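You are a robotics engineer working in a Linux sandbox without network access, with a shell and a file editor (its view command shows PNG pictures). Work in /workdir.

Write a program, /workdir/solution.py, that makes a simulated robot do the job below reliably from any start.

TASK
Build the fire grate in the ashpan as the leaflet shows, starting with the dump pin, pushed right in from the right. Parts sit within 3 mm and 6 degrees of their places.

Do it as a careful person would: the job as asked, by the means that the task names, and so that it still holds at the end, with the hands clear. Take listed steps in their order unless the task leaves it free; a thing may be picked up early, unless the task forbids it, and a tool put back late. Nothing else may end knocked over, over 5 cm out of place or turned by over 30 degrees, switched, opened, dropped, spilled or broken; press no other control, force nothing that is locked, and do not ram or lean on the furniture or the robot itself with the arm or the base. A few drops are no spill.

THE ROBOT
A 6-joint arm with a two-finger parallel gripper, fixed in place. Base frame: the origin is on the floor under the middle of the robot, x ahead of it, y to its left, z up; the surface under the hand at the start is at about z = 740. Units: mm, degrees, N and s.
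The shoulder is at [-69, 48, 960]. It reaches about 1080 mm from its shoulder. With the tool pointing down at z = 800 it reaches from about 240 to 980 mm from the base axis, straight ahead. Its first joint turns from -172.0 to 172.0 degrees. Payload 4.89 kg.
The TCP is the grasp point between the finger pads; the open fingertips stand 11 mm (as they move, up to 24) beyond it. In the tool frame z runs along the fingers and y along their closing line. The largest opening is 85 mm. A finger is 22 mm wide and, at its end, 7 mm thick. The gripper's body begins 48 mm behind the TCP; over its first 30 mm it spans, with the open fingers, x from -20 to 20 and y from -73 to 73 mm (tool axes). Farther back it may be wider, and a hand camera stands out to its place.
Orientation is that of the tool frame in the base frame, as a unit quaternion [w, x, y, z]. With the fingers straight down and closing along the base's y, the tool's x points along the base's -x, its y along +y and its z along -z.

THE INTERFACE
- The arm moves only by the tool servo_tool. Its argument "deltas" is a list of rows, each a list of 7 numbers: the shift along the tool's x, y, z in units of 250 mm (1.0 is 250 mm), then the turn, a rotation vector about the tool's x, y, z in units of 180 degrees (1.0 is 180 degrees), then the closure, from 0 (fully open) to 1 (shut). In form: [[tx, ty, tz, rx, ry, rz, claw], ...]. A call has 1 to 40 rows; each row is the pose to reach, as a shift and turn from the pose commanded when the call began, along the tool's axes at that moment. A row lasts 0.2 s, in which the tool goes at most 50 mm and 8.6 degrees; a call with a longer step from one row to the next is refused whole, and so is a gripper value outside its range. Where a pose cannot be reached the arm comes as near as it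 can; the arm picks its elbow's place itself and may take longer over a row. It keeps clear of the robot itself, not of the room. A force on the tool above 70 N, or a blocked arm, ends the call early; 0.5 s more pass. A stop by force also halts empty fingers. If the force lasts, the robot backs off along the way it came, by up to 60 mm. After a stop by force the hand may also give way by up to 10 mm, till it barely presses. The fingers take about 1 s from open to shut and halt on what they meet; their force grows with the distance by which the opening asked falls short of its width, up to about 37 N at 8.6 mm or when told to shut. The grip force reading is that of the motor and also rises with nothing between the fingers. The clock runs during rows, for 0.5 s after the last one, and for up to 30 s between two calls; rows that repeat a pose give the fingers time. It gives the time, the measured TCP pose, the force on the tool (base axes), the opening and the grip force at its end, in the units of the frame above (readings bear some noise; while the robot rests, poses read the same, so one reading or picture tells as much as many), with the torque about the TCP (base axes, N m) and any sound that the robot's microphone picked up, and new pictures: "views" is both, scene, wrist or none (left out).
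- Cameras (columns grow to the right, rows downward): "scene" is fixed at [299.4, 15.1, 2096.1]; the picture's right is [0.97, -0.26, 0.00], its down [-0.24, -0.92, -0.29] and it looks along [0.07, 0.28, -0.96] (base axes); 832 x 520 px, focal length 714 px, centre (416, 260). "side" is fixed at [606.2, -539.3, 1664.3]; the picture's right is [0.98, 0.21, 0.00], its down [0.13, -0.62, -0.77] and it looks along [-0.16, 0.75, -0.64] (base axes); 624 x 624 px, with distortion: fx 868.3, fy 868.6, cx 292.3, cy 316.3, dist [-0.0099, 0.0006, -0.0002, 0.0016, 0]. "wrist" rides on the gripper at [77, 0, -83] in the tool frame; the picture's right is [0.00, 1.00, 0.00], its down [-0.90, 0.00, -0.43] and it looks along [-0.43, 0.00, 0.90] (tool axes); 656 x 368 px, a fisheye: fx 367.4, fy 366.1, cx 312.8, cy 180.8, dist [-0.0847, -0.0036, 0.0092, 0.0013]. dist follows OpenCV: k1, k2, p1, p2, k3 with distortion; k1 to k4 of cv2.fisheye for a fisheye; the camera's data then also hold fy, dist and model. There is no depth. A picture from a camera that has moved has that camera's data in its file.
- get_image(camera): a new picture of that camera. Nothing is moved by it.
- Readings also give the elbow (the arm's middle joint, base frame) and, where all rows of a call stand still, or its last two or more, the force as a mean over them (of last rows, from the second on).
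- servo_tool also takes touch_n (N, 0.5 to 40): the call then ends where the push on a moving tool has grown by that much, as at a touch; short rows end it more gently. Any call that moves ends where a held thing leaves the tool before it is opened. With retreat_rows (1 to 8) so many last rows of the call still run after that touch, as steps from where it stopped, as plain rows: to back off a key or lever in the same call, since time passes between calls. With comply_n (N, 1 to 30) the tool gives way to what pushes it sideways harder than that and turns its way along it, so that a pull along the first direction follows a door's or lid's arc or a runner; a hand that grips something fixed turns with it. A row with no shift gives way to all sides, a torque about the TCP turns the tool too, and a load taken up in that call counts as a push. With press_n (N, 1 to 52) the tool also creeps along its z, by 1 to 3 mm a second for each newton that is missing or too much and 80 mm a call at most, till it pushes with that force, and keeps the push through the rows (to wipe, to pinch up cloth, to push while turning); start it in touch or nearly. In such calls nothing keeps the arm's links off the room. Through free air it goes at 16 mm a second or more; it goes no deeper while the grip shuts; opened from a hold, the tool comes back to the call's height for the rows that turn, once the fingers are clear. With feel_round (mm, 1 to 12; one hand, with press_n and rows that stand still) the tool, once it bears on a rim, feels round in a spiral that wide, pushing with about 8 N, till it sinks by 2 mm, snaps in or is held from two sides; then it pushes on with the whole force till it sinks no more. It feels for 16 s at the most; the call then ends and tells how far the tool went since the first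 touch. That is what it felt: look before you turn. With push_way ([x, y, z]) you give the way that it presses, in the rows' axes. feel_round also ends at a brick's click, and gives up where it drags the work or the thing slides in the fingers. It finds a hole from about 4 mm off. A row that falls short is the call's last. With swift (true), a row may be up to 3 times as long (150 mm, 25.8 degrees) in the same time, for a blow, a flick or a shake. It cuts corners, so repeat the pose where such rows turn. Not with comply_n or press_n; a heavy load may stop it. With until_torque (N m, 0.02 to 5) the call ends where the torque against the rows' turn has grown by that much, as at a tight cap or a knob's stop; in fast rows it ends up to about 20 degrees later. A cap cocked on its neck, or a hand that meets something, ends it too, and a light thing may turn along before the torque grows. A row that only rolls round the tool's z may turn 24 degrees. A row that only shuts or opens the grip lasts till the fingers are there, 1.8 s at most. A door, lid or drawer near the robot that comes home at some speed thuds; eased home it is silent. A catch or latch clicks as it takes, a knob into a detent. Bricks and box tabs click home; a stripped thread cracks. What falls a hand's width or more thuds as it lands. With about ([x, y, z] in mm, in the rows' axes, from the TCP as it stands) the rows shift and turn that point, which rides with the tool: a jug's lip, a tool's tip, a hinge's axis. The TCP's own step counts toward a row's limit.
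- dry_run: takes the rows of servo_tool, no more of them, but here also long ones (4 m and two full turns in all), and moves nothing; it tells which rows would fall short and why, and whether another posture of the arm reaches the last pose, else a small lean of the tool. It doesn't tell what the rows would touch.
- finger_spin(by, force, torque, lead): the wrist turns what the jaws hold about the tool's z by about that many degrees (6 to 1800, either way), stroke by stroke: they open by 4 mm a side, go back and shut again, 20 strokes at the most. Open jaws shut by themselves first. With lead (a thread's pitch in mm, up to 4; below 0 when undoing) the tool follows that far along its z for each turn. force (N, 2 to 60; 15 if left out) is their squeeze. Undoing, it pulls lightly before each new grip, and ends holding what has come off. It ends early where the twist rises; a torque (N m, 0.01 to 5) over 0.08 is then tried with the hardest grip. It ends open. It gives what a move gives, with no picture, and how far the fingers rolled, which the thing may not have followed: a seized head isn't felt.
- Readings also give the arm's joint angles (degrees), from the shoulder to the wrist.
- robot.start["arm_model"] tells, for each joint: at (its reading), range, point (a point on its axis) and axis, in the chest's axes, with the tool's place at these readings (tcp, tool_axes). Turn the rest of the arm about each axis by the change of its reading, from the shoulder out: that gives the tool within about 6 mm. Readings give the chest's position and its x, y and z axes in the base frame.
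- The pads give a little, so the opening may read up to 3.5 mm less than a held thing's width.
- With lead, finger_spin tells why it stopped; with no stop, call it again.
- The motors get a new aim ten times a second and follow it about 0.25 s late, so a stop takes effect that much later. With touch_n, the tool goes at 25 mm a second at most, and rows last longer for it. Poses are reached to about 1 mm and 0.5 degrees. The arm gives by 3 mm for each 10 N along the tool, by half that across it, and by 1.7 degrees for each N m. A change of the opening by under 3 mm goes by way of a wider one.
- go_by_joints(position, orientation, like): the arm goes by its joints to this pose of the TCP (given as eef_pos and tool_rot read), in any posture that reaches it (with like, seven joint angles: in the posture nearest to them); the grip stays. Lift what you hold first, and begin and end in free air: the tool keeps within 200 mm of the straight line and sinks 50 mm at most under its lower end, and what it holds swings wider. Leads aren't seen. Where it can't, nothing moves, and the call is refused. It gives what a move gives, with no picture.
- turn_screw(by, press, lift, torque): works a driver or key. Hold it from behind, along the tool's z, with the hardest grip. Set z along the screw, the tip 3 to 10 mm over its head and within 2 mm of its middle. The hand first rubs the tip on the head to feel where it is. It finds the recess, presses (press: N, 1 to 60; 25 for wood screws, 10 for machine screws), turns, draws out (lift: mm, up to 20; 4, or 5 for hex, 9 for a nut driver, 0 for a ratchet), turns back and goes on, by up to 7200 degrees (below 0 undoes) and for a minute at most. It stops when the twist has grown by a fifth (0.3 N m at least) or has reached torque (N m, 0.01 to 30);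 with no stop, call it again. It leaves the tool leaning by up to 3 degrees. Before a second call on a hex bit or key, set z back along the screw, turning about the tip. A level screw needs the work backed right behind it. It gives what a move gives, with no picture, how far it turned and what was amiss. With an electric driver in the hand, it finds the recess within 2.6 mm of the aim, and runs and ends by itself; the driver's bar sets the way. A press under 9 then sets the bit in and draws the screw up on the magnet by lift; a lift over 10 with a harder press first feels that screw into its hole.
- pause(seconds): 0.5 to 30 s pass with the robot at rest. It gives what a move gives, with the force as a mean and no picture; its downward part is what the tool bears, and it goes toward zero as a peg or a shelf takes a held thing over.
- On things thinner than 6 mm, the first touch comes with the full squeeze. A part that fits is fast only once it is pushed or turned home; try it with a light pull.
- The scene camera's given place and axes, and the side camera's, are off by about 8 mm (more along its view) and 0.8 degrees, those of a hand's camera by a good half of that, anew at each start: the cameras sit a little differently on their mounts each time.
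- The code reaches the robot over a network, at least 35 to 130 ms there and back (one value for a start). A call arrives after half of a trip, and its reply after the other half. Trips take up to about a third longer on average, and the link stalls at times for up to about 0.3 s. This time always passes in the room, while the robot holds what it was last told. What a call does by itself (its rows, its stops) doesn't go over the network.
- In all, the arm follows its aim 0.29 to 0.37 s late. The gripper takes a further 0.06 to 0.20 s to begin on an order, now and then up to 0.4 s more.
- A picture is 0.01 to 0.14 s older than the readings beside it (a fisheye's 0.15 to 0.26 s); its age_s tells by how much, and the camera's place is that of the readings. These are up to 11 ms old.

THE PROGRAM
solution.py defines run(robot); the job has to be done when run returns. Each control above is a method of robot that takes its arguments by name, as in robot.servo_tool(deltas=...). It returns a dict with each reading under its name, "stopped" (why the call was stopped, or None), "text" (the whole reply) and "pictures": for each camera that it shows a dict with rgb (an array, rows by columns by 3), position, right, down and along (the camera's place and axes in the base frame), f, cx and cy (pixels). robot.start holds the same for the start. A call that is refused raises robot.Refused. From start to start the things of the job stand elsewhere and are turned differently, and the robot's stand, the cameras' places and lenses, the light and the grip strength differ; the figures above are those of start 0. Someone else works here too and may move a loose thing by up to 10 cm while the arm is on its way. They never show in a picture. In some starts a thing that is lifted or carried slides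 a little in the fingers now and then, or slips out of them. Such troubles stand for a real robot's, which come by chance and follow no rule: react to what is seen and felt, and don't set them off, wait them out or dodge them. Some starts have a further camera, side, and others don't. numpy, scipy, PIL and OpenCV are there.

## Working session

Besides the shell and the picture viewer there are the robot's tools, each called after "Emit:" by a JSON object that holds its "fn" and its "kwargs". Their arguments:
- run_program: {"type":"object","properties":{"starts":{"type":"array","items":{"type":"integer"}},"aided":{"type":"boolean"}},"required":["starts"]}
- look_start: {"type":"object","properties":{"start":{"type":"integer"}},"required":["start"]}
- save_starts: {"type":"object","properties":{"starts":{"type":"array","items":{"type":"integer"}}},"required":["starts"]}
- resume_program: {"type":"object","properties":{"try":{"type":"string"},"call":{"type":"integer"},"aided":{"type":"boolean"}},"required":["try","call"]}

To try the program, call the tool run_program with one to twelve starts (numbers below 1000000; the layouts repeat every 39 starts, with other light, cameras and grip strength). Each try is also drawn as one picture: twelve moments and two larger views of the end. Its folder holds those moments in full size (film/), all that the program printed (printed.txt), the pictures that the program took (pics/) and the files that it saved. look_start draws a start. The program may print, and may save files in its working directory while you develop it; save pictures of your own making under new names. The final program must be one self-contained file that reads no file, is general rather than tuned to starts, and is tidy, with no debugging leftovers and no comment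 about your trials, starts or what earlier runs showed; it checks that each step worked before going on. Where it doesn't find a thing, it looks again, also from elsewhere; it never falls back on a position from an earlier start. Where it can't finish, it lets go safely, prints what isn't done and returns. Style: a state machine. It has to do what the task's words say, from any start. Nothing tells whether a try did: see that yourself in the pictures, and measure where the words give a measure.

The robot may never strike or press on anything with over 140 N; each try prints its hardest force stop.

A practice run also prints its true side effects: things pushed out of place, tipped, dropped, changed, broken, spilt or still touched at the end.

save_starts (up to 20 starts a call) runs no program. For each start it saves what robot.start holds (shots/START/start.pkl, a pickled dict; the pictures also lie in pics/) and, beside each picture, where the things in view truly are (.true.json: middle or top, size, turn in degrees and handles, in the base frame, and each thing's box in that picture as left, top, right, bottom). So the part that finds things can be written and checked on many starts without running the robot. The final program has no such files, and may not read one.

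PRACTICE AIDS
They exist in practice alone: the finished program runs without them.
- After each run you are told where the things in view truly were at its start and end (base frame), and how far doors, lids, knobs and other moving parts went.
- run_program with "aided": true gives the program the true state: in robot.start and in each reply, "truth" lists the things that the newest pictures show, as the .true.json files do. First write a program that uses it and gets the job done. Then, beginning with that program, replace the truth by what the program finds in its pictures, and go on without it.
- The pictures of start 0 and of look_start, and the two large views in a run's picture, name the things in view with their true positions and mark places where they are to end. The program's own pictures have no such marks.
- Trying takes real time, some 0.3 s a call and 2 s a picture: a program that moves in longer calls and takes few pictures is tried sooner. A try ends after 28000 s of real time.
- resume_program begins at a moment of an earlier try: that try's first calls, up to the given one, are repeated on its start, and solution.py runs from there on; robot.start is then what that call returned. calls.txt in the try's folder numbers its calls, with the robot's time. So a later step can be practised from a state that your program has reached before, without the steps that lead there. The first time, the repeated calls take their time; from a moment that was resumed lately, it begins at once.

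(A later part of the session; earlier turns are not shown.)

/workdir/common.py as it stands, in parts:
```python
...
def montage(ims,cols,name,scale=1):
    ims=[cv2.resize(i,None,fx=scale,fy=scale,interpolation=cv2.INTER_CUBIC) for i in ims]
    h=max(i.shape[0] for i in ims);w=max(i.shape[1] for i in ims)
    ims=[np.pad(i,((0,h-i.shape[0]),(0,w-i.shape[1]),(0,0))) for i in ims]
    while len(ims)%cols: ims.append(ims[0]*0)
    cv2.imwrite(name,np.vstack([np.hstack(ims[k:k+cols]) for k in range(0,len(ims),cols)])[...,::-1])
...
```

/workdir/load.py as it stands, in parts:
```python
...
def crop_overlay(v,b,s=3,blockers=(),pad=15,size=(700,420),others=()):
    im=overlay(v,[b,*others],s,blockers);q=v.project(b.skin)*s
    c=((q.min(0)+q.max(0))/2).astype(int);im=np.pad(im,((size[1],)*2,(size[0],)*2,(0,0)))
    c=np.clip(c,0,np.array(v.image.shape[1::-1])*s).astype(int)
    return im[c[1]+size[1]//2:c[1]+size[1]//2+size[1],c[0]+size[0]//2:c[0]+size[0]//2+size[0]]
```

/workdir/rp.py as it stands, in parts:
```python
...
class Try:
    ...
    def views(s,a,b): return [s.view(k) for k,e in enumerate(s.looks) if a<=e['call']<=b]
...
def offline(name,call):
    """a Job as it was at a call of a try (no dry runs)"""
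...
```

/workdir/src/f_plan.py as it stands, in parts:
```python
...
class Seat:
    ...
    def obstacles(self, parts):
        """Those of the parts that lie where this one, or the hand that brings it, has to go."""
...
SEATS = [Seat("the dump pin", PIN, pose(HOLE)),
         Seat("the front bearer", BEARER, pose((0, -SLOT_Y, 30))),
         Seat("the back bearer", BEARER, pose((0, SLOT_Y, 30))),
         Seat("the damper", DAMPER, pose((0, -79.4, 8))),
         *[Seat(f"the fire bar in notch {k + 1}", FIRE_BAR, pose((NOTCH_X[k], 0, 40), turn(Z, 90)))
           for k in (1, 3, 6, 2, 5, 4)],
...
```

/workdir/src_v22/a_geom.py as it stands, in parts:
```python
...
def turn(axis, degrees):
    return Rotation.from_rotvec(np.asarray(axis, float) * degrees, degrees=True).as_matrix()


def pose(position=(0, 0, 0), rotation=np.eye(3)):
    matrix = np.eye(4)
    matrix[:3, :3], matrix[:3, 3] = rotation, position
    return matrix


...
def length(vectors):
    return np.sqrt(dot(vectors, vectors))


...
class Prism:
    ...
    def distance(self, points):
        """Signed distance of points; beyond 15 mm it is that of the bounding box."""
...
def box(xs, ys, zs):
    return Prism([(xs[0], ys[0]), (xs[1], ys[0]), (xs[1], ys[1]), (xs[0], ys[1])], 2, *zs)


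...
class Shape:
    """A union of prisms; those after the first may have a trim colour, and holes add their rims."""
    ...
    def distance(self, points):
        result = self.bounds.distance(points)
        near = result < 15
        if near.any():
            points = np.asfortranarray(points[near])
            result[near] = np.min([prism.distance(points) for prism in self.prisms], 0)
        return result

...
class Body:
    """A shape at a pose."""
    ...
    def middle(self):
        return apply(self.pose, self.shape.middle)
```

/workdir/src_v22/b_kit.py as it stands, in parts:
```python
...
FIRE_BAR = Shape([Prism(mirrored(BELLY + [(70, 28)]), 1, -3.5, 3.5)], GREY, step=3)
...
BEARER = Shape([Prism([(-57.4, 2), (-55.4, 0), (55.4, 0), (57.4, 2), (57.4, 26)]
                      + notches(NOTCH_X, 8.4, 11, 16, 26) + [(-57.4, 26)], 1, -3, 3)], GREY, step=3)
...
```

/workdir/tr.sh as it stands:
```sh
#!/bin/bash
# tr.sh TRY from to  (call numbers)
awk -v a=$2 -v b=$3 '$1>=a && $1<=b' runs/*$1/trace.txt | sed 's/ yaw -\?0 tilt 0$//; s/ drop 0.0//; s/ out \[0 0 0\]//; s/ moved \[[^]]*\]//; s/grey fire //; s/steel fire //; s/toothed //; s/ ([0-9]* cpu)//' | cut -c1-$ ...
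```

```bash
cd /workdir && grep -n "def upper_side" -A5 src/*.py; grep -n "upper_side" src/*.py | cut -c1-60; cat src/e_arm.py | sed -n 1,176p
```

```text
src/d_find.py:25:def upper_side(part):
src/d_find.py-26-    """That one of the part's axes, y or z with either sign, which points up."""
src/d_find.py-27-    return max((Z, -Z, Y, -Y), key=lambda side: part.pose[2, :3] @ side)
src/d_find.py-28-
src/d_find.py-29-
src/d_find.py-30-def clearest(views, points, blockers):
src/d_find.py:25:def upper_side(part):
src/d_find.py:58:    swing = Rotation.align_vectors(Z, part.
src/d_find.py:72:            level, fixed = levelled(guess),
src/f_plan.py:120:    shape, up = part.shape, upper_side(par
src/f_plan.py:173:    return 100 * (upper_side(part)[2] <= 0
src/f_plan.py:205:    shape, side = transfer.part.shape, upp
src/f_plan.py:258:    shape, up = part.shape, upper_side(par
src/g_job.py:179:        if not obstacles and seat.shape in 
# ----------------------------------------------------------------------------------- the arm

MOUNT = pose((77, 0, -83), turn(Y, -25.52) @ turn(Z, 90))
OPENINGS, CLOSURES = (0, 12.1, 16.8, 25.4, 34.1, 42.5, 59.2, 85.2), (1, 0.85, 0.8, 0.7, 0.6, 0.5, 0.3, 0)


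class Setback(Exception):
    """A step did not go as planned."""


def upright(azimuth):
    """The rotation of a tool that points down, with its camera on the side of the azimuth."""
    return turn(Z, azimuth) @ turn(X, 180)


class Arm:
    """The robot's arm, moved and read in the kit's frame."""

    def __init__(self, robot):
        self.robot, self.model = robot, robot.start["arm_model"]
        self.chest = pose(robot.start["chest position"], np.transpose(robot.start["chest axes"]))
        self.kit, self.mount, self.closure = pose(), MOUNT, 0.0
        self.table_tint = None
        self.read(robot.start)
        self.command = self.reading

    def read(self, reply):
        rotation = Rotation.from_quat(np.roll(reply["tool_rot"], -1)).as_matrix()
        self.reading, self.joints = pose(reply["eef_pos"], rotation), np.array(reply["joint angles"])
        self.opening, self.text = reply["opening"], reply["text"]
        self.force = np.array(reply.get("mean force", reply["contact_force"])) @ self.kit[:3, :3]
        self.moment = 1000 * np.array(reply["moment"]) @ self.kit[:3, :3]
        return reply["stopped"]

    @property
    def tool(self):
        return inverse(self.kit) @ self.reading

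    @property
    def aim(self):
        return inverse(self.kit) @ self.command

    def forward(self, joints):
        """The tool's pose, and a point and the axis of each joint, at these joint angles."""
        frame, points, axes = inverse(self.kit) @ self.chest, [], []
        turns = np.array(self.model["axis"]) * (joints - self.model["at"])[:, None]
        rotations = Rotation.from_rotvec(turns, degrees=True).as_matrix()
        for point, axis, rotation in zip(self.model["point"], self.model["axis"], rotations):
            points.append(apply(frame, point))
            axes.append(frame[:3, :3] @ axis)
            frame = frame @ pose(point - rotation @ point, rotation)
        tool = frame @ pose(self.model["tcp"], np.transpose(self.model["tool_axes"]))
        return tool, np.array(points), np.array(axes)

    def solve(self, target, margin=5.0):
        """Joint angles for a pose in the present posture, or None if it is out of reach."""
        joints = self.joints.copy()
        for _ in range(40):
            tool, points, axes = self.forward(joints)
            gap = twist_between(tool, target)
            if length(gap) < 0.01:
                low, high = np.transpose(self.model["range"])
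                inside = (joints > low + margin) & (joints < high - margin) | (low == high)
                return joints if inside.all() and (margin < 0 or joints[3] > 22) else None
            slopes = np.hstack([np.radians(np.cross(axes, tool[:3, 3] - points)) @ tool[:3, :3],
                                axes @ tool[:3, :3]])
            step = np.linalg.lstsq(slopes.T, gap, rcond=1e-6)[0]
            joints += step * min(1, 20 / max(abs(step[:-1]).max(), 1e-9))
            joints[-1] = wrapped(joints[-1])
        return None

    def effort(self, target, joints=None):
        """How far the joints have to turn for a pose; infinite if the arm may not go there."""
        solution = self.solve(target)
        if solution is None or ROOM.distance(self.forward(solution)[1][4:6]).min() < 75:
            return np.inf
        return abs(solution - (self.joints if joints is None else joints)).max()

    def path(self, targets, step, swing=8.0):
        """Poses on straight lines by way of the targets, turned so that the wrist stays in range."""
        poses = []
        for start, end in zip([self.aim, *targets], targets):
            first, last = self.solve(start, -10), self.solve(end, -10)
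            if first is None or last is None:
                raise Setback("a pose is out of reach")
            gap, change = end[:3, 3] - start[:3, 3], last - first
            turning = max(length(twist_between(start, end)[3:]), abs(change[-1] - change[0]) - 45)
            for count in itertools.count(int(max(length(gap) / step, turning / swing)) + 1):
                line = [pose(start[:3, 3] + share * gap, self.forward(first + share * change)[0][:3, :3])
                        for share in np.arange(1, count) / count] + [end]
                if all(length(twist_between(a, b)[3:]) < swing + 0.3 for a, b in zip([start, *line], line)):
                    break
            poses += line
        return poses

    def rows(self, poses):
        """The poses as rows; a turn beyond 180 degrees keeps its direction."""
        twists = [np.zeros(6)]
        for target in poses:
            twist = twist_between(self.aim, target)
            if length(twist[3:] - twists[-1][3:]) > 180:
                twist[3:] -= 360 * unit(twist[3:])
            twists.append(twist)
        return [[*(twist / (250, 250, 250, 180, 180, 180)).tolist(), self.closure] for twist in twists[1:]]

    def reaches(self, *targets, ask=True):
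        """Whether the arm can go by way of the poses, by its model and, if asked, by a dry run."""
        if any(self.effort(target) == np.inf for target in targets):
            return False
        if not ask:
            return True
        paths = (self.path(targets, 45 * coarse, 8 * coarse) for coarse in itertools.count(1, 0.5))
        rows = self.rows(next(poses for poses in paths if len(poses) <= 40))
        return "every row is in reach" in self.robot.dry_run(deltas=rows)["text"]

    def send(self, poses, **options):
        """Runs the poses as the rows of one call; tells whether something stopped it."""
        start, end = self.aim, poses[-1]
        stopped = self.read(self.robot.servo_tool(deltas=self.rows(poses), views="none", **options))
        if "out of reach" in self.text and length(twist_between(end, self.tool)) > 5:
            self.command = self.reading
            raise Setback("the arm fell short")
        if stopped and options:
            along = unit(end[:3, 3] - start[:3, 3])
            end = shifted(start, along * dot(along, self.tool[:3, 3] - start[:3, 3]))
        self.command = self.reading if stopped and not options else self.kit @ end
        return bool(stopped)

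    def move(self, *targets, step=45.0):
        """Goes through free air by way of the poses; what is left over corrects the next move."""
        poses = self.path(targets, step) + [targets[-1]]
        while poses:
            count = next((k for k, target in enumerate(poses[:40])
                          if length(twist_between(self.aim, target)[3:]) > 170), 40)
            if self.send(poses[:count]):
                raise Setback("the part has slipped out" if "left the tool" in self.text else "the hand met something")
            poses = poses[count:]
        self.command = twisted(self.command, 0.5 * twist_between(self.command, self.reading))

    def settle(self, target):
        """Goes to a pose nearby, as exactly as the servo's own steps allow."""
        for _ in range(5):
            gap = twist_between(target, self.tool)
            if length(gap[:2]) < 0.65 and abs(gap[2]) < 0.8 and abs(gap[3:]).max() < 0.36:
                return
            self.move(target, step=15)

    def feel(self, shift, force, step=3.0):
        """Goes by the shift until the push has grown by the force; tells whether it has."""
        count = min(int(length(shift) / step) + 1, 39)
        return self.send([shifted(self.aim, shift * min(k / count, 1)) for k in range(1, count + 2)], touch_n=force)

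    def aim_fingers(self, opening):
        self.closure = float(np.interp(opening, OPENINGS, CLOSURES))

    def set_fingers(self, opening):
        self.aim_fingers(opening)
        self.send([self.aim] * 2)

    def look(self):
        """A picture from the wrist; the tool's rotation is the mean of its two readings."""
        picture = self.robot.get_image(camera="wrist")["pictures"]["wrist"]
        view = View(picture, self.table_tint, self.opening)
        self.table_tint = view.table_tint
        view.tool = twisted(self.reading, twist_between(self.reading, view.pose @ inverse(MOUNT))
                            * (0, 0, 0, 0.5, 0.5, 0.5))
        view.place(inverse(self.kit) @ view.tool, self.mount)
        return view

    def viewpoint(self, eye, target, azimuth):
        """The tool's pose that aims the camera from the eye at the target."""
        camera = upright(azimuth) @ self.mount[:3, :3]
        swing = Rotation.align_vectors(np.subtract(target, eye), camera[:, 2])[0].as_matrix()
        return pose(eye, swing @ camera) @ inverse(self.mount)
```

```bash
cd /workdir && ./tr.sh 028_start93 388 412 150 | cut -c1-150; ./tr.sh 028_start93 462 484 150 | cut -c1-150; ./tr.sh 028_start94 433 458 150 | cut -c1-150; cat > t_93.py <<'E'
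from rp import *
T,job=offline('028_start93',409)
part=Body(FIRE_BAR,pose((-18.4,-0.3,46.9),turn(Z,90)))
vs=T.views(405,410)+T.views(478,482)
print(len(vs))
ims=[crop_overlay(v,part,3,size=(800,500)) for v in vs]
montage(ims[:4],2,'/workdir/m.png',0.8)
E
python3 t_93.py
```

```text
388 620s inspect bar q 0.84 [-384.2 -3.6 0][0 0 98] T-est [0.2 0 0] yaw -1 tilt 0
390 620s LOCATE grip [36 0 43][180 0 180] w 7.0 op 21.0 cost 27 goal [-18.6 0 40][0 0 90] drop 10.0
398 643s CARRY T-est [0 -1.2 -0.4] yaw -0 tilt 1
410 660s inspect bar q 0.78 [-18.4 -0.3 46.9][1 0 90] T-est [-0.2 0.3 1.1]
410 660s confirm bar q 0.78 [-18.4 -0.3 46.9][1 0 90] T-est [-0.2 0.3 1.1]
410 660s SETBACK check the fire bar in notch 3 is not in its place
462 748s LOCATE grip [36 0 46][180 0 0] w 7.0 op 21.0 cost 43 goal [-18.6 0 40][0 0 90] drop 7.0
468 765s CARRY T-est [0 0.6 0.8] yaw 0 tilt 1
482 781s inspect bar q 0.92 [-18.3 0.3 45.5][0 1 90] T-est [-0.1 0.7 0.5] yaw -0 tilt 3
482 781s confirm bar q 0.92 [-18.3 0.3 45.5][0 1 90] T-est [-0.1 0.7 0.5] yaw -0 tilt 3
482 781s SETBACK check the fire bar in notch 3 is not in its place
433 655s LOCATE grip [0 0 43][180 0 0] w 7.0 op 21.0 cost 14 goal [-18.6 0 40][0 0 90] drop 10.0
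444 674s CARRY T-est [0.4 0 0.1] yaw 0 tilt 1
457 689s inspect bar q 0.70 [-18.2 -1.8 44.4][-3 6 92] T-est [0.8 0.7 0.7] yaw 0 tilt 8
457 689s confirm bar q 0.70 [-18.2 -1.8 44.4][-3 6 92] T-est [0.8 0.7 0.7] yaw 0 tilt 8
457 689s SETBACK check the fire bar in notch 3 is not in its place
4
```

View /workdir/m.png

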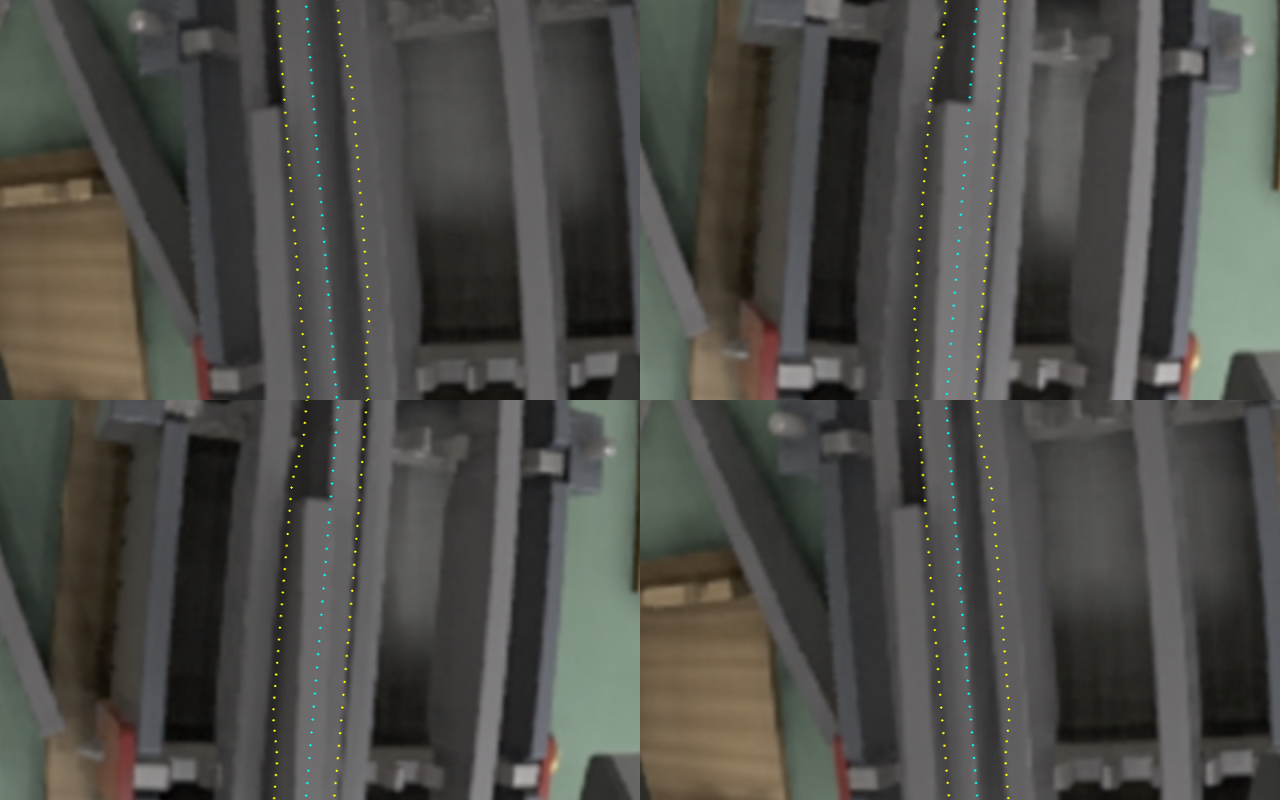

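```bash
cd /workdir && cat > t_93.py <<'E'
from rp import *
def desc(b): return '%s%s'%(b.middle.round(1),Rotation.from_matrix(b.pose[:3,:3]).as_euler('xyz',degrees=True).round().astype(int))
for name,call in (('028_start93',352),('028_start93',456),('028_start92',660),('028_start92',250),('028_start92',204)):
  T,job=offline(name,call)
  print(name,call,[s.name for s in job.seated])
  for b in job.loose:
    if length(b.middle[:2])<130 or b.shape is BEARER or b.shape is FIRE_BAR and name[-1]=='2': print('  ',desc(b), b.shape is FIRE_BAR, [s.name for s in SEATS if s.obstacles([b])])
  if call==352:
    b=[b for b in job.loose if length(b.middle[:2])<70]
    for b in b:
      s=SEATS[7];room = Body(Shape([box(*zip(s.shape.low + 1, s.shape.high - 1))]), s.pose);print(room.distance(b.skin).min())
E
python3 t_93.py; cat src/d_find.py | sed -n 30,135p
```

```text
028_start93 352 ['the dump pin', 'the front bearer', 'the back bearer', 'the damper', 'the fire bar in notch 2', 'the fire bar in notch 4']
   [-104.9   22.6   14.3][  0   1 115] True []
   [-30.4 -50.6  71.2][-89   0  91] True ['the dump pin', 'the damper', 'the left side bar']
0.5019438094178525
028_start93 456 ['the dump pin', 'the front bearer', 'the back bearer', 'the damper', 'the fire bar in notch 2', 'the fire bar in notch 4', 'the fire bar in notch 7']
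   [-105.    22.8   14.4][ -1   1 115] True []
   [-17.9  -0.6  61.8][ 0  0 90] True ['the dump pin', 'the front bearer', 'the back bearer', 'the fire bar in notch 3', 'the fire arch']
   [-25.1 -49.   70.3][ 0  5 90] True ['the dump pin', 'the damper', 'the fire bar in notch 2']
028_start92 660 ['the dump pin', 'the front bearer', 'the back bearer', 'the damper', 'the fire bar in notch 2', 'the fire bar in notch 4', 'the fire bar in notch 7', 'the fire bar in notch 3']
   [ 170.  -106.8   23.1][ -57    0 -180] True []
   [21.2  1.3 54. ][-8  0 89] True ['the dump pin', 'the front bearer', 'the back bearer', 'the fire bar in notch 6', 'the fire arch']
028_start92 250 ['the dump pin', 'the front bearer']
   [-250.1  -34.5   24.8][ 0  0 90] True []
   [-190.5 -156.9   13.8][  3   0 162] True []
   [  50.3 -147.3   13.8][-1  0 57] True []
   [-398.4  -83.7   14.2][ 0  0 31] True []
   [-422.1   11.    13.9][  0   0 172] True []
   [-92.   62.3  14. ][ 1  0 83] True []
   [-138.8 -230.5    4.3][ -80    0 -180] False []
028_start92 204 ['the dump pin', 'the front bearer']
   [-250.   -34.9   24.9][ 1  0 90] True []
   [-189.9 -156.    13.5][  0   0 161] True []
   [  50.3 -147.2   14.3][-1  0 57] True []
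   [-398.4  -84.    14.1][ 0  0 31] True []
   [-422.2   10.9   14. ][  0   0 172] True []
   [-91.8  62.5  14.4][ 1  0 83] True []
   [-138.6 -230.1    5.7][ -75    0 -180] False []
def clearest(views, points, blockers):
    """Up to five views that show the points best."""
    points = points[::max(len(points) // 25, 1)]
    merits = [view.shows(points, blockers).mean() / length(view.pose[:3, 3] - points.mean(0)) for view in views]
    return [views[k] for k in np.argsort(merits)[::-1][:5] if merits[k] > 0]


def examine(body, views, bodies, slack=(8, 8, 8, 8, 6, 6), reaches=(9, 6, 4, 2.5, 1.5)):
    """Fits the body to the views that show it best; gives how well its outline and colours fit."""
    blockers = near([other for other in bodies if other is not body], body.middle, 130)
    chosen = clearest(views, body.skin, blockers)
    if not chosen:
        return 0.0
    merit = fit(body, chosen, blockers, slack, reaches)
    for colour, core in body.shape.cores.items():
        points = apply(body.pose, core)
        screens = blockers + [Body(body.shape.trunk, body.pose)] * (colour == BRASS)
        shares = [pick(view.shares[colour], view.project(points[view.shows(points, screens)])) for view in chosen]
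        means = [share.mean() for share in shares if len(share) > 5] or [1.0]
        if colour == BRASS:
            merit *= 1 - max(1 - max(means) / 0.5, 0) * min(sum(map(len, shares)) / 80, 1)
        else:
            merit *= min(np.percentile(means, 60) / 0.8, 1)
    return merit


def levelled(part):
    """The part, laid level on the table with the same side up."""
    swing = Rotation.align_vectors(Z, part.pose[:3, :3] @ upper_side(part))[0].as_matrix()
    place = pose(part.middle, swing @ part.pose[:3, :3]) @ pose(-part.shape.middle)
    return Body(part.shape, shifted(place, -Z * apply(place, part.shape.skin)[:, 2].min()))


def refine(part, views, bodies):
    """The part as the views show it, and its merit; a pose in which it can rest is preferred."""
    middle, others, fits = pose(part.shape.middle), near(bodies, part.middle, 90), []
    starts = [k * np.array(start) for start in ((8, 0, 0), (0, 16, 0), (0, 0, 7), (0, 0, 13)) for k in (-1, 1)]
    for slide, roll, pitch in [(0, 0, 0), *starts]:
        step = pose(slide * X, turn(X, roll) @ turn(Y, pitch))
        guess = Body(part.shape, shifted(part.pose, 0.8 * abs(pitch) * Z) @ middle @ step @ inverse(middle))
        fits.append((guess, examine(guess, views, bodies, (5, 4, 3, 4, 3, 3)) - 0.04 * bool(roll or pitch)))
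        if not roll and not pitch and part.skin[:, 2].min() < 4 and part.shape not in (PIN, DAMPER):
            level, fixed = levelled(guess), abs(upper_side(guess))
            fits.append((level, examine(level, views, bodies, np.r_[5 - 5 * fixed, 3 * fixed] + 1e-3) + 0.08))
    merits = [merit + 0.06 * min(clearance(body.skin, others) + 1, 0) for body, merit in fits]
    return fits[int(np.argmax(merits))][0], max(merits)


def confirm(part, views, bodies):
    """The part as the views show it, and its merit; it is looked for more widely unless it fits well."""
    seen = Body(part.shape, part.pose)
    merit = examine(seen, views, bodies, (2,) * 6, (4, 2.5, 1.5))
    if merit > 0.64:
        return seen, merit
    other, other_merit = refine(part, views, bodies)
    return (other, other_merit) if other_merit > merit + 0.1 else (seen, merit)


def hull(views, low, high):
    """The points of a box that no view shows against the bare table or a bare board."""
    points = lattice(low, high, 3.3).astype(np.float32)
    for view in views:
        bare = cv2.erode(view.shares[GREEN] + view.shares[WOOD], np.ones((3, 3)))
        points = points[pick(bare, view.project(points)) < 0.5]
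    return points


def unexplained(points, colour, views, bodies):
    """Those of the points that have the colour in two views where no known body accounts for it."""
    matches = np.array([pick(view.shares[colour], view.project(points)) > 0.5 for view in views])
    keep = matches.sum(0) >= 2
    for body in bodies:
        keep[keep] = body.distance(points[keep]) > 2.5
    points, matches = points[keep].astype(float), matches[:, keep]
    alike = [body for body in bodies if body.shape.colour in (colour, None)]
    for view, match in zip(views, matches):
        eye = view.pose[:3, 3]
        match[match] = np.isfinite(TABLE.entry(eye, points[match] - eye))
        for body in [*view.hand, *alike]:
            match[match] = np.isinf(body.entry(eye, points[match] - eye))
    return points[matches.sum(0) >= 2]


def blobs(points):
    """The points, split into groups that hang together in the plan, the largest first."""
    if not len(points):
        return []
    cells = ((points[:, :2] - points[:, :2].min(0)) // 6).astype(int)
    plan = np.zeros(cells.max(0) + 1, np.uint8)
    plan[tuple(cells.T)] = 1
    count, labels = cv2.connectedComponents(cv2.dilate(plan, np.ones((2, 2))))
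    groups = [points[labels[tuple(cells.T)] == k] for k in range(1, count)]
    large = [group for group in groups if len(group) >= 25 and length(np.ptp(group[:, :2], axis=0)) > 48]
    return sorted(large, key=len, reverse=True)


def strip(points, span, width):
    """The frame of the strip that holds most of the points, and which points lie in it."""
    best = 0, 0, 0
    for yaw in range(0, 180, 2):
        flat = points[:, :2] @ turn(Z, yaw)[:2, :2]
        cells = ((flat - flat.min(0)) // 2).astype(int)
        counts = np.zeros(cells.max(0) + 1, np.float32)
        np.add.at(counts, tuple(cells.T), 1)
        sums = cv2.boxFilter(counts, -1, (int(width // 2) | 1, int(span // 2) | 1), normalize=False,
                             borderType=cv2.BORDER_CONSTANT)
```

```bash
cd /workdir && sed -n 1,24p src/d_find.py; sed -n 135,317p src/d_find.py
```

```text
# ------------------------------------------------------------------------- finding the parts

SURE, GOOD, LIKELY = 0.68, 0.6, 0.4
RANDOM = np.random.default_rng(0)
NARROW, WIDE = 10.0, 30.0
# How each part may lie in a narrow or a wide strip of the plan: a roll, then a turn about z.
STANDING, FLAT = [(0, 0), (180, 0)], [(90, 0), (-90, 0)]
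RESTS = {FIRE_BAR: {NARROW: STANDING, WIDE: FLAT},
         SIDE_BAR: {NARROW: STANDING, WIDE: FLAT},
         PIN: {NARROW: [(0, 0), (0, 180)]},
         ARCH: {WIDE: STANDING + FLAT},
         BEARER: {NARROW: STANDING, WIDE: FLAT},
         DAMPER: {NARROW: [(0, 0), (0, 180)], WIDE: list(itertools.product((90, -90), range(0, 360, 30)))}}


def near(bodies, point, reach):
    return [body for body in bodies if body.distance(point[None])[0] < reach]


def clearance(points, bodies):
    """The least distance of the points from the bodies and the table."""
    return min([points[:, 2].min()] + [body.distance(points).min() for body in bodies])


                             borderType=cv2.BORDER_CONSTANT)
        if sums.max() > best[0]:
            best = sums.max(), yaw, flat.min(0) + 2 * np.argwhere(sums == sums.max())[0] + 1
    flat = points[:, :2] @ turn(Z, best[1])[:2, :2]
    inside = (abs(flat - best[2]) < (span / 2 + 6, width / 2 + 3)).all(1)
    along = flat[inside, 0] - (flat[inside, 0].min() + flat[inside, 0].max()) / 2
    slope, middle = np.linalg.lstsq(np.c_[along, np.ones(len(along))], points[inside], rcond=None)[0]
    pitch = np.degrees(np.arcsin(unit(slope)[2]))
    return pose(middle, turn(Z, heading(slope)) @ turn(Y, -pitch * (abs(pitch) > 7))), inside


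def lowered(body, bodies):
    """The body, moved up or down to where it rests on something."""
    points, others = body.skin, near(bodies, body.middle, 90)
    lift = next((z for z in np.arange(-points[:, 2].min(), 25) if clearance(points + z * Z, others) > -1.5), 0)
    return Body(body.shape, shifted(body.pose, lift * Z))


def slid_onto_brass(pin, views):
    """The pin, moved along its length to where its head looks most like brass."""
    places = [pin.pose @ pose((slide, 0, 0)) for slide in np.arange(-70, 70, 3.5)]
    heads = np.array([apply(place, PIN.cores[BRASS]) for place in places])
    brass = sum(sample(view.shares[BRASS], view.project(heads)).mean(1) for view in views)
    return Body(PIN, places[brass.argmax()])


def proposals(points, shapes, views, bodies):
    """Rounds of parts that might account for the points, the likeliest round first."""
    strips = lru_cache(None)(lambda span, width: strip(points, span, width))
    for level, slide, side in [(1, 0, 0), (0, 0, 0), (1, -1, 0), (1, 1, 0), (1, 0, -6), (1, 0, 6)]:
        guesses = []
        for shape in shapes:
            for width, rests in RESTS[shape].items():
                frame, inside = strips(76 if shape is DAMPER else 144, width)
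                spare = (shape.high[0] - shape.low[0] - np.ptp(points[inside] @ frame[:3, 0])) / 2
                if slide and abs(spare) < 6:
                    continue
                frame = pose(frame[:3, 3], turn(Z, heading(frame[:, 0]))) if level else frame
                frame = frame @ pose((slide * spare, side, 0))
                for roll, yaw in rests:
                    body = Body(shape, frame @ pose(rotation=turn(Z, yaw) @ turn(X, roll)) @ pose(-shape.middle))
                    body = lowered(body, bodies) if level else body
                    guesses.append(slid_onto_brass(body, views) if shape is PIN else body)
        yield guesses


def identify(points, shapes, views, bodies):
    """The part that best accounts for a group of points, and its merit."""
    best = None, 0.0
    for guesses in proposals(points, shapes, views, bodies):
        for body in guesses:
            if np.sum(body.distance(points) < 4) < 15:
                continue
            merit = examine(body, views, bodies)
            if merit > best[1] and -3.5 < clearance(body.skin, near(bodies, body.middle, 90)) < 4:
                best = body, merit
        if best[1] > SURE:
            break
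    return best


def search(points, wanted, views, bodies):
    """Parts of one colour that account for the points, each with its merit."""
    found, groups = [], blobs(points)
    for _ in range(16):
        sure = Counter(body.shape for body, merit in found if merit > SURE)
        missing = wanted - Counter(body.shape for body, _ in found)
        if not groups or not wanted - sure or not missing and len(groups[0]) < 300:
            break
        group, known = groups.pop(0), bodies + [body for body, _ in found]
        body, merit = identify(group, list(wanted - sure), views, known)
        if merit > LIKELY:
            found.append((body, merit))
            rest = unexplained(group, body.shape.colour, views, known + [body])
        else:
            rest = group[~strip(group, 144, NARROW)[1]]
        groups = sorted(groups + blobs(rest), key=len, reverse=True)
    return found


def direction(steps):
    """In which of twelve directions each step in a picture runs."""
    return (np.arctan2(steps[..., 1], steps[..., 0]) * (12 / np.pi) + 24.5).astype(int) % 12


def strange_edges(view, bodies):
    """For each direction, the distance of each pixel from an edge that none of the bodies accounts for."""
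    image = 15 * np.sqrt(view.image + 20)
    edges = cv2.Canny(image.astype(np.uint8), 14, 28, L2gradient=True)
    down, right = np.gradient(cv2.GaussianBlur(image.mean(2), (0, 0), 1))
    runs, lines, maps = direction(np.dstack([-down, right])), np.zeros((0, 2, 2)), []
    for body in bodies:
        points, tangents = outline(body, view.pose[:3, 3])[:2]
        seen = view.shows(points, near(bodies, body.middle, 130), 0)
        lines = np.vstack([lines, view.project(points[seen, None] + 2.2 * tangents[seen, None] * [[-1], [1]])])
    for k in range(12):
        alike = edges * ((runs - k + 1) % 12 < 3)
        known = lines[(direction(lines[:, 1] - lines[:, 0]) - k + 2) % 12 < 5]
        cv2.polylines(alike, list(np.int32(known * 16)), False, 0, 4, shift=4)
        maps.append(cv2.distanceTransform(np.uint8(alike == 0), cv2.DIST_L2, 3))
    return np.pad(maps, ((0, 0), (1, 1), (1, 1)), constant_values=99)


def trials(shape, places, views, bodies):
    """The shape in poses about the places that lay it on strange edges, found by random trial; best first."""
    maps, count = [strange_edges(view, bodies) for view in views], 40000

    def scores(width, samples):
        edges = RANDOM.choice(shape.edges[0], samples, replace=False)
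        ends = np.float32([edges[:, 0], edges[:, 0] + edges[:, 1]] - shape.middle)
        ends = ends[:, None] @ np.float32(turns.as_matrix().transpose(0, 2, 1)) + np.float32(middles)[:, None]
        total = 0
        for view, gaps in zip(views, maps):
            first, second = view.project(ends)
            column, row = np.clip(first + 1.5, 0, np.subtract(gaps.shape[:0:-1], 1)).astype(int).transpose(2, 0, 1)
            total += np.maximum(1 - gaps[direction(second - first), row, column] / width, 0).mean(1)
        return total

    turns = Rotation.from_euler("xyz", RANDOM.uniform(-1, 1, (count, 3)) * (180, 40, 180), degrees=True)
    middles = RANDOM.choice(places, count)
    order = np.argsort(-scores(14, 24))
    for keep, tries, step in ((2000, 10, 6), (800, 16, 4), (300, 24, 3), (120, 40, 2), (60, 60, 1.5), (40, 60, 1)):
        order = np.repeat(order[:keep], tries)
        noise = RANDOM.normal(0, step, (len(order), 6)) * (2, 1, 1, 3, 0.8, 0.8)
        noise[::tries] = 0
        middles = middles[order] + turns[order].apply(noise[:, :3])
        turns = turns[order] * Rotation.from_rotvec(noise[:, 3:], degrees=True)
        score = scores(2 + 2 * step, 40 if step > 2 else 80).reshape(keep, tries)
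        order = (np.arange(keep) * tries + score.argmax(1))[np.argsort(-score.max(1))]
    return [Body(shape, pose(middles[k], turns[k].as_matrix()) @ pose(-shape.middle)) for k in order]


def rummage(shape, centre, views, bodies):
    """Looks about the centre for a part that lies anyhow on other things; gives fits with their merits."""
    places, others = hull(views, centre + (-130, -140, 5), centre + (130, 140, 100)), near(bodies, centre, 250)
    for body in others:
        places = places[body.distance(places) > 2]
    chosen, tried = clearest(views, places, others) if len(places) else [], []
    for body in trials(shape, places, chosen, [body for body in others if body.shape.colour]) if chosen else []:
        if len(tried) < 12 and all(length(twist_between(other, body.pose)) > 10 for other in tried):
            tried.append(body.pose)
            merit = examine(body, views, bodies)
            if merit > 0.55 and -2.5 < clearance(body.skin, others) < 3:
                yield body, merit


def find_parts(views, shapes, guesses, bodies):
    """Finds parts of the shapes: among the guesses, then by their colour, and at last by their edges."""
    known, wanted, fits = list(bodies), Counter(shapes), []
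    points = hull(views, (-580, -380, 0), (430, 370, 80))

    def accept(least):
        for body, merit in sorted(fits, key=lambda entry: -entry[1]):
            core = apply(body.pose, body.shape.cores[body.shape.colour])
            if merit > least and wanted[body.shape] and all(np.mean(other.distance(core) < 1) < 0.15 for other in known):
                wanted[body.shape] -= 1
                known.append(body)

    for guess in guesses:
        if wanted[guess.shape] and np.sum(guess.distance(points) < 1) > 40:
            fits.append(confirm(guess, views, known))
            accept(SURE)
    for colour in (RED, GREY):
        alike = Counter(shape for shape in wanted.elements() if shape.colour == colour)
        if alike:
            fits += search(unexplained(points, colour, views, known), alike, views, known)
            accept(GOOD)
    for shape in +wanted:
        groups = blobs(unexplained(points, shape.colour, views, known))
        for centre in [group.mean(0) * (1, 1, 0) for group in groups[:3]] + [np.zeros(3)]:
            if wanted[shape]:
                fits += rummage(shape, centre, views, known)
                accept(GOOD)
    accept(LIKELY)
    return known[len(bodies):]


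def stored_parts():
    """Parts as they would stand in the rack and on the stand."""
    bars = [Body(shape, pose((x, RACK_Y, 10), turn(Z, 90))) for shape in (SIDE_BAR, FIRE_BAR) for x in RACK_X]
    return bars + [Body(shape, pose((185, y, 6))) for shape, y in ((DAMPER, 120), (BEARER, 75), (BEARER, 30))]
```

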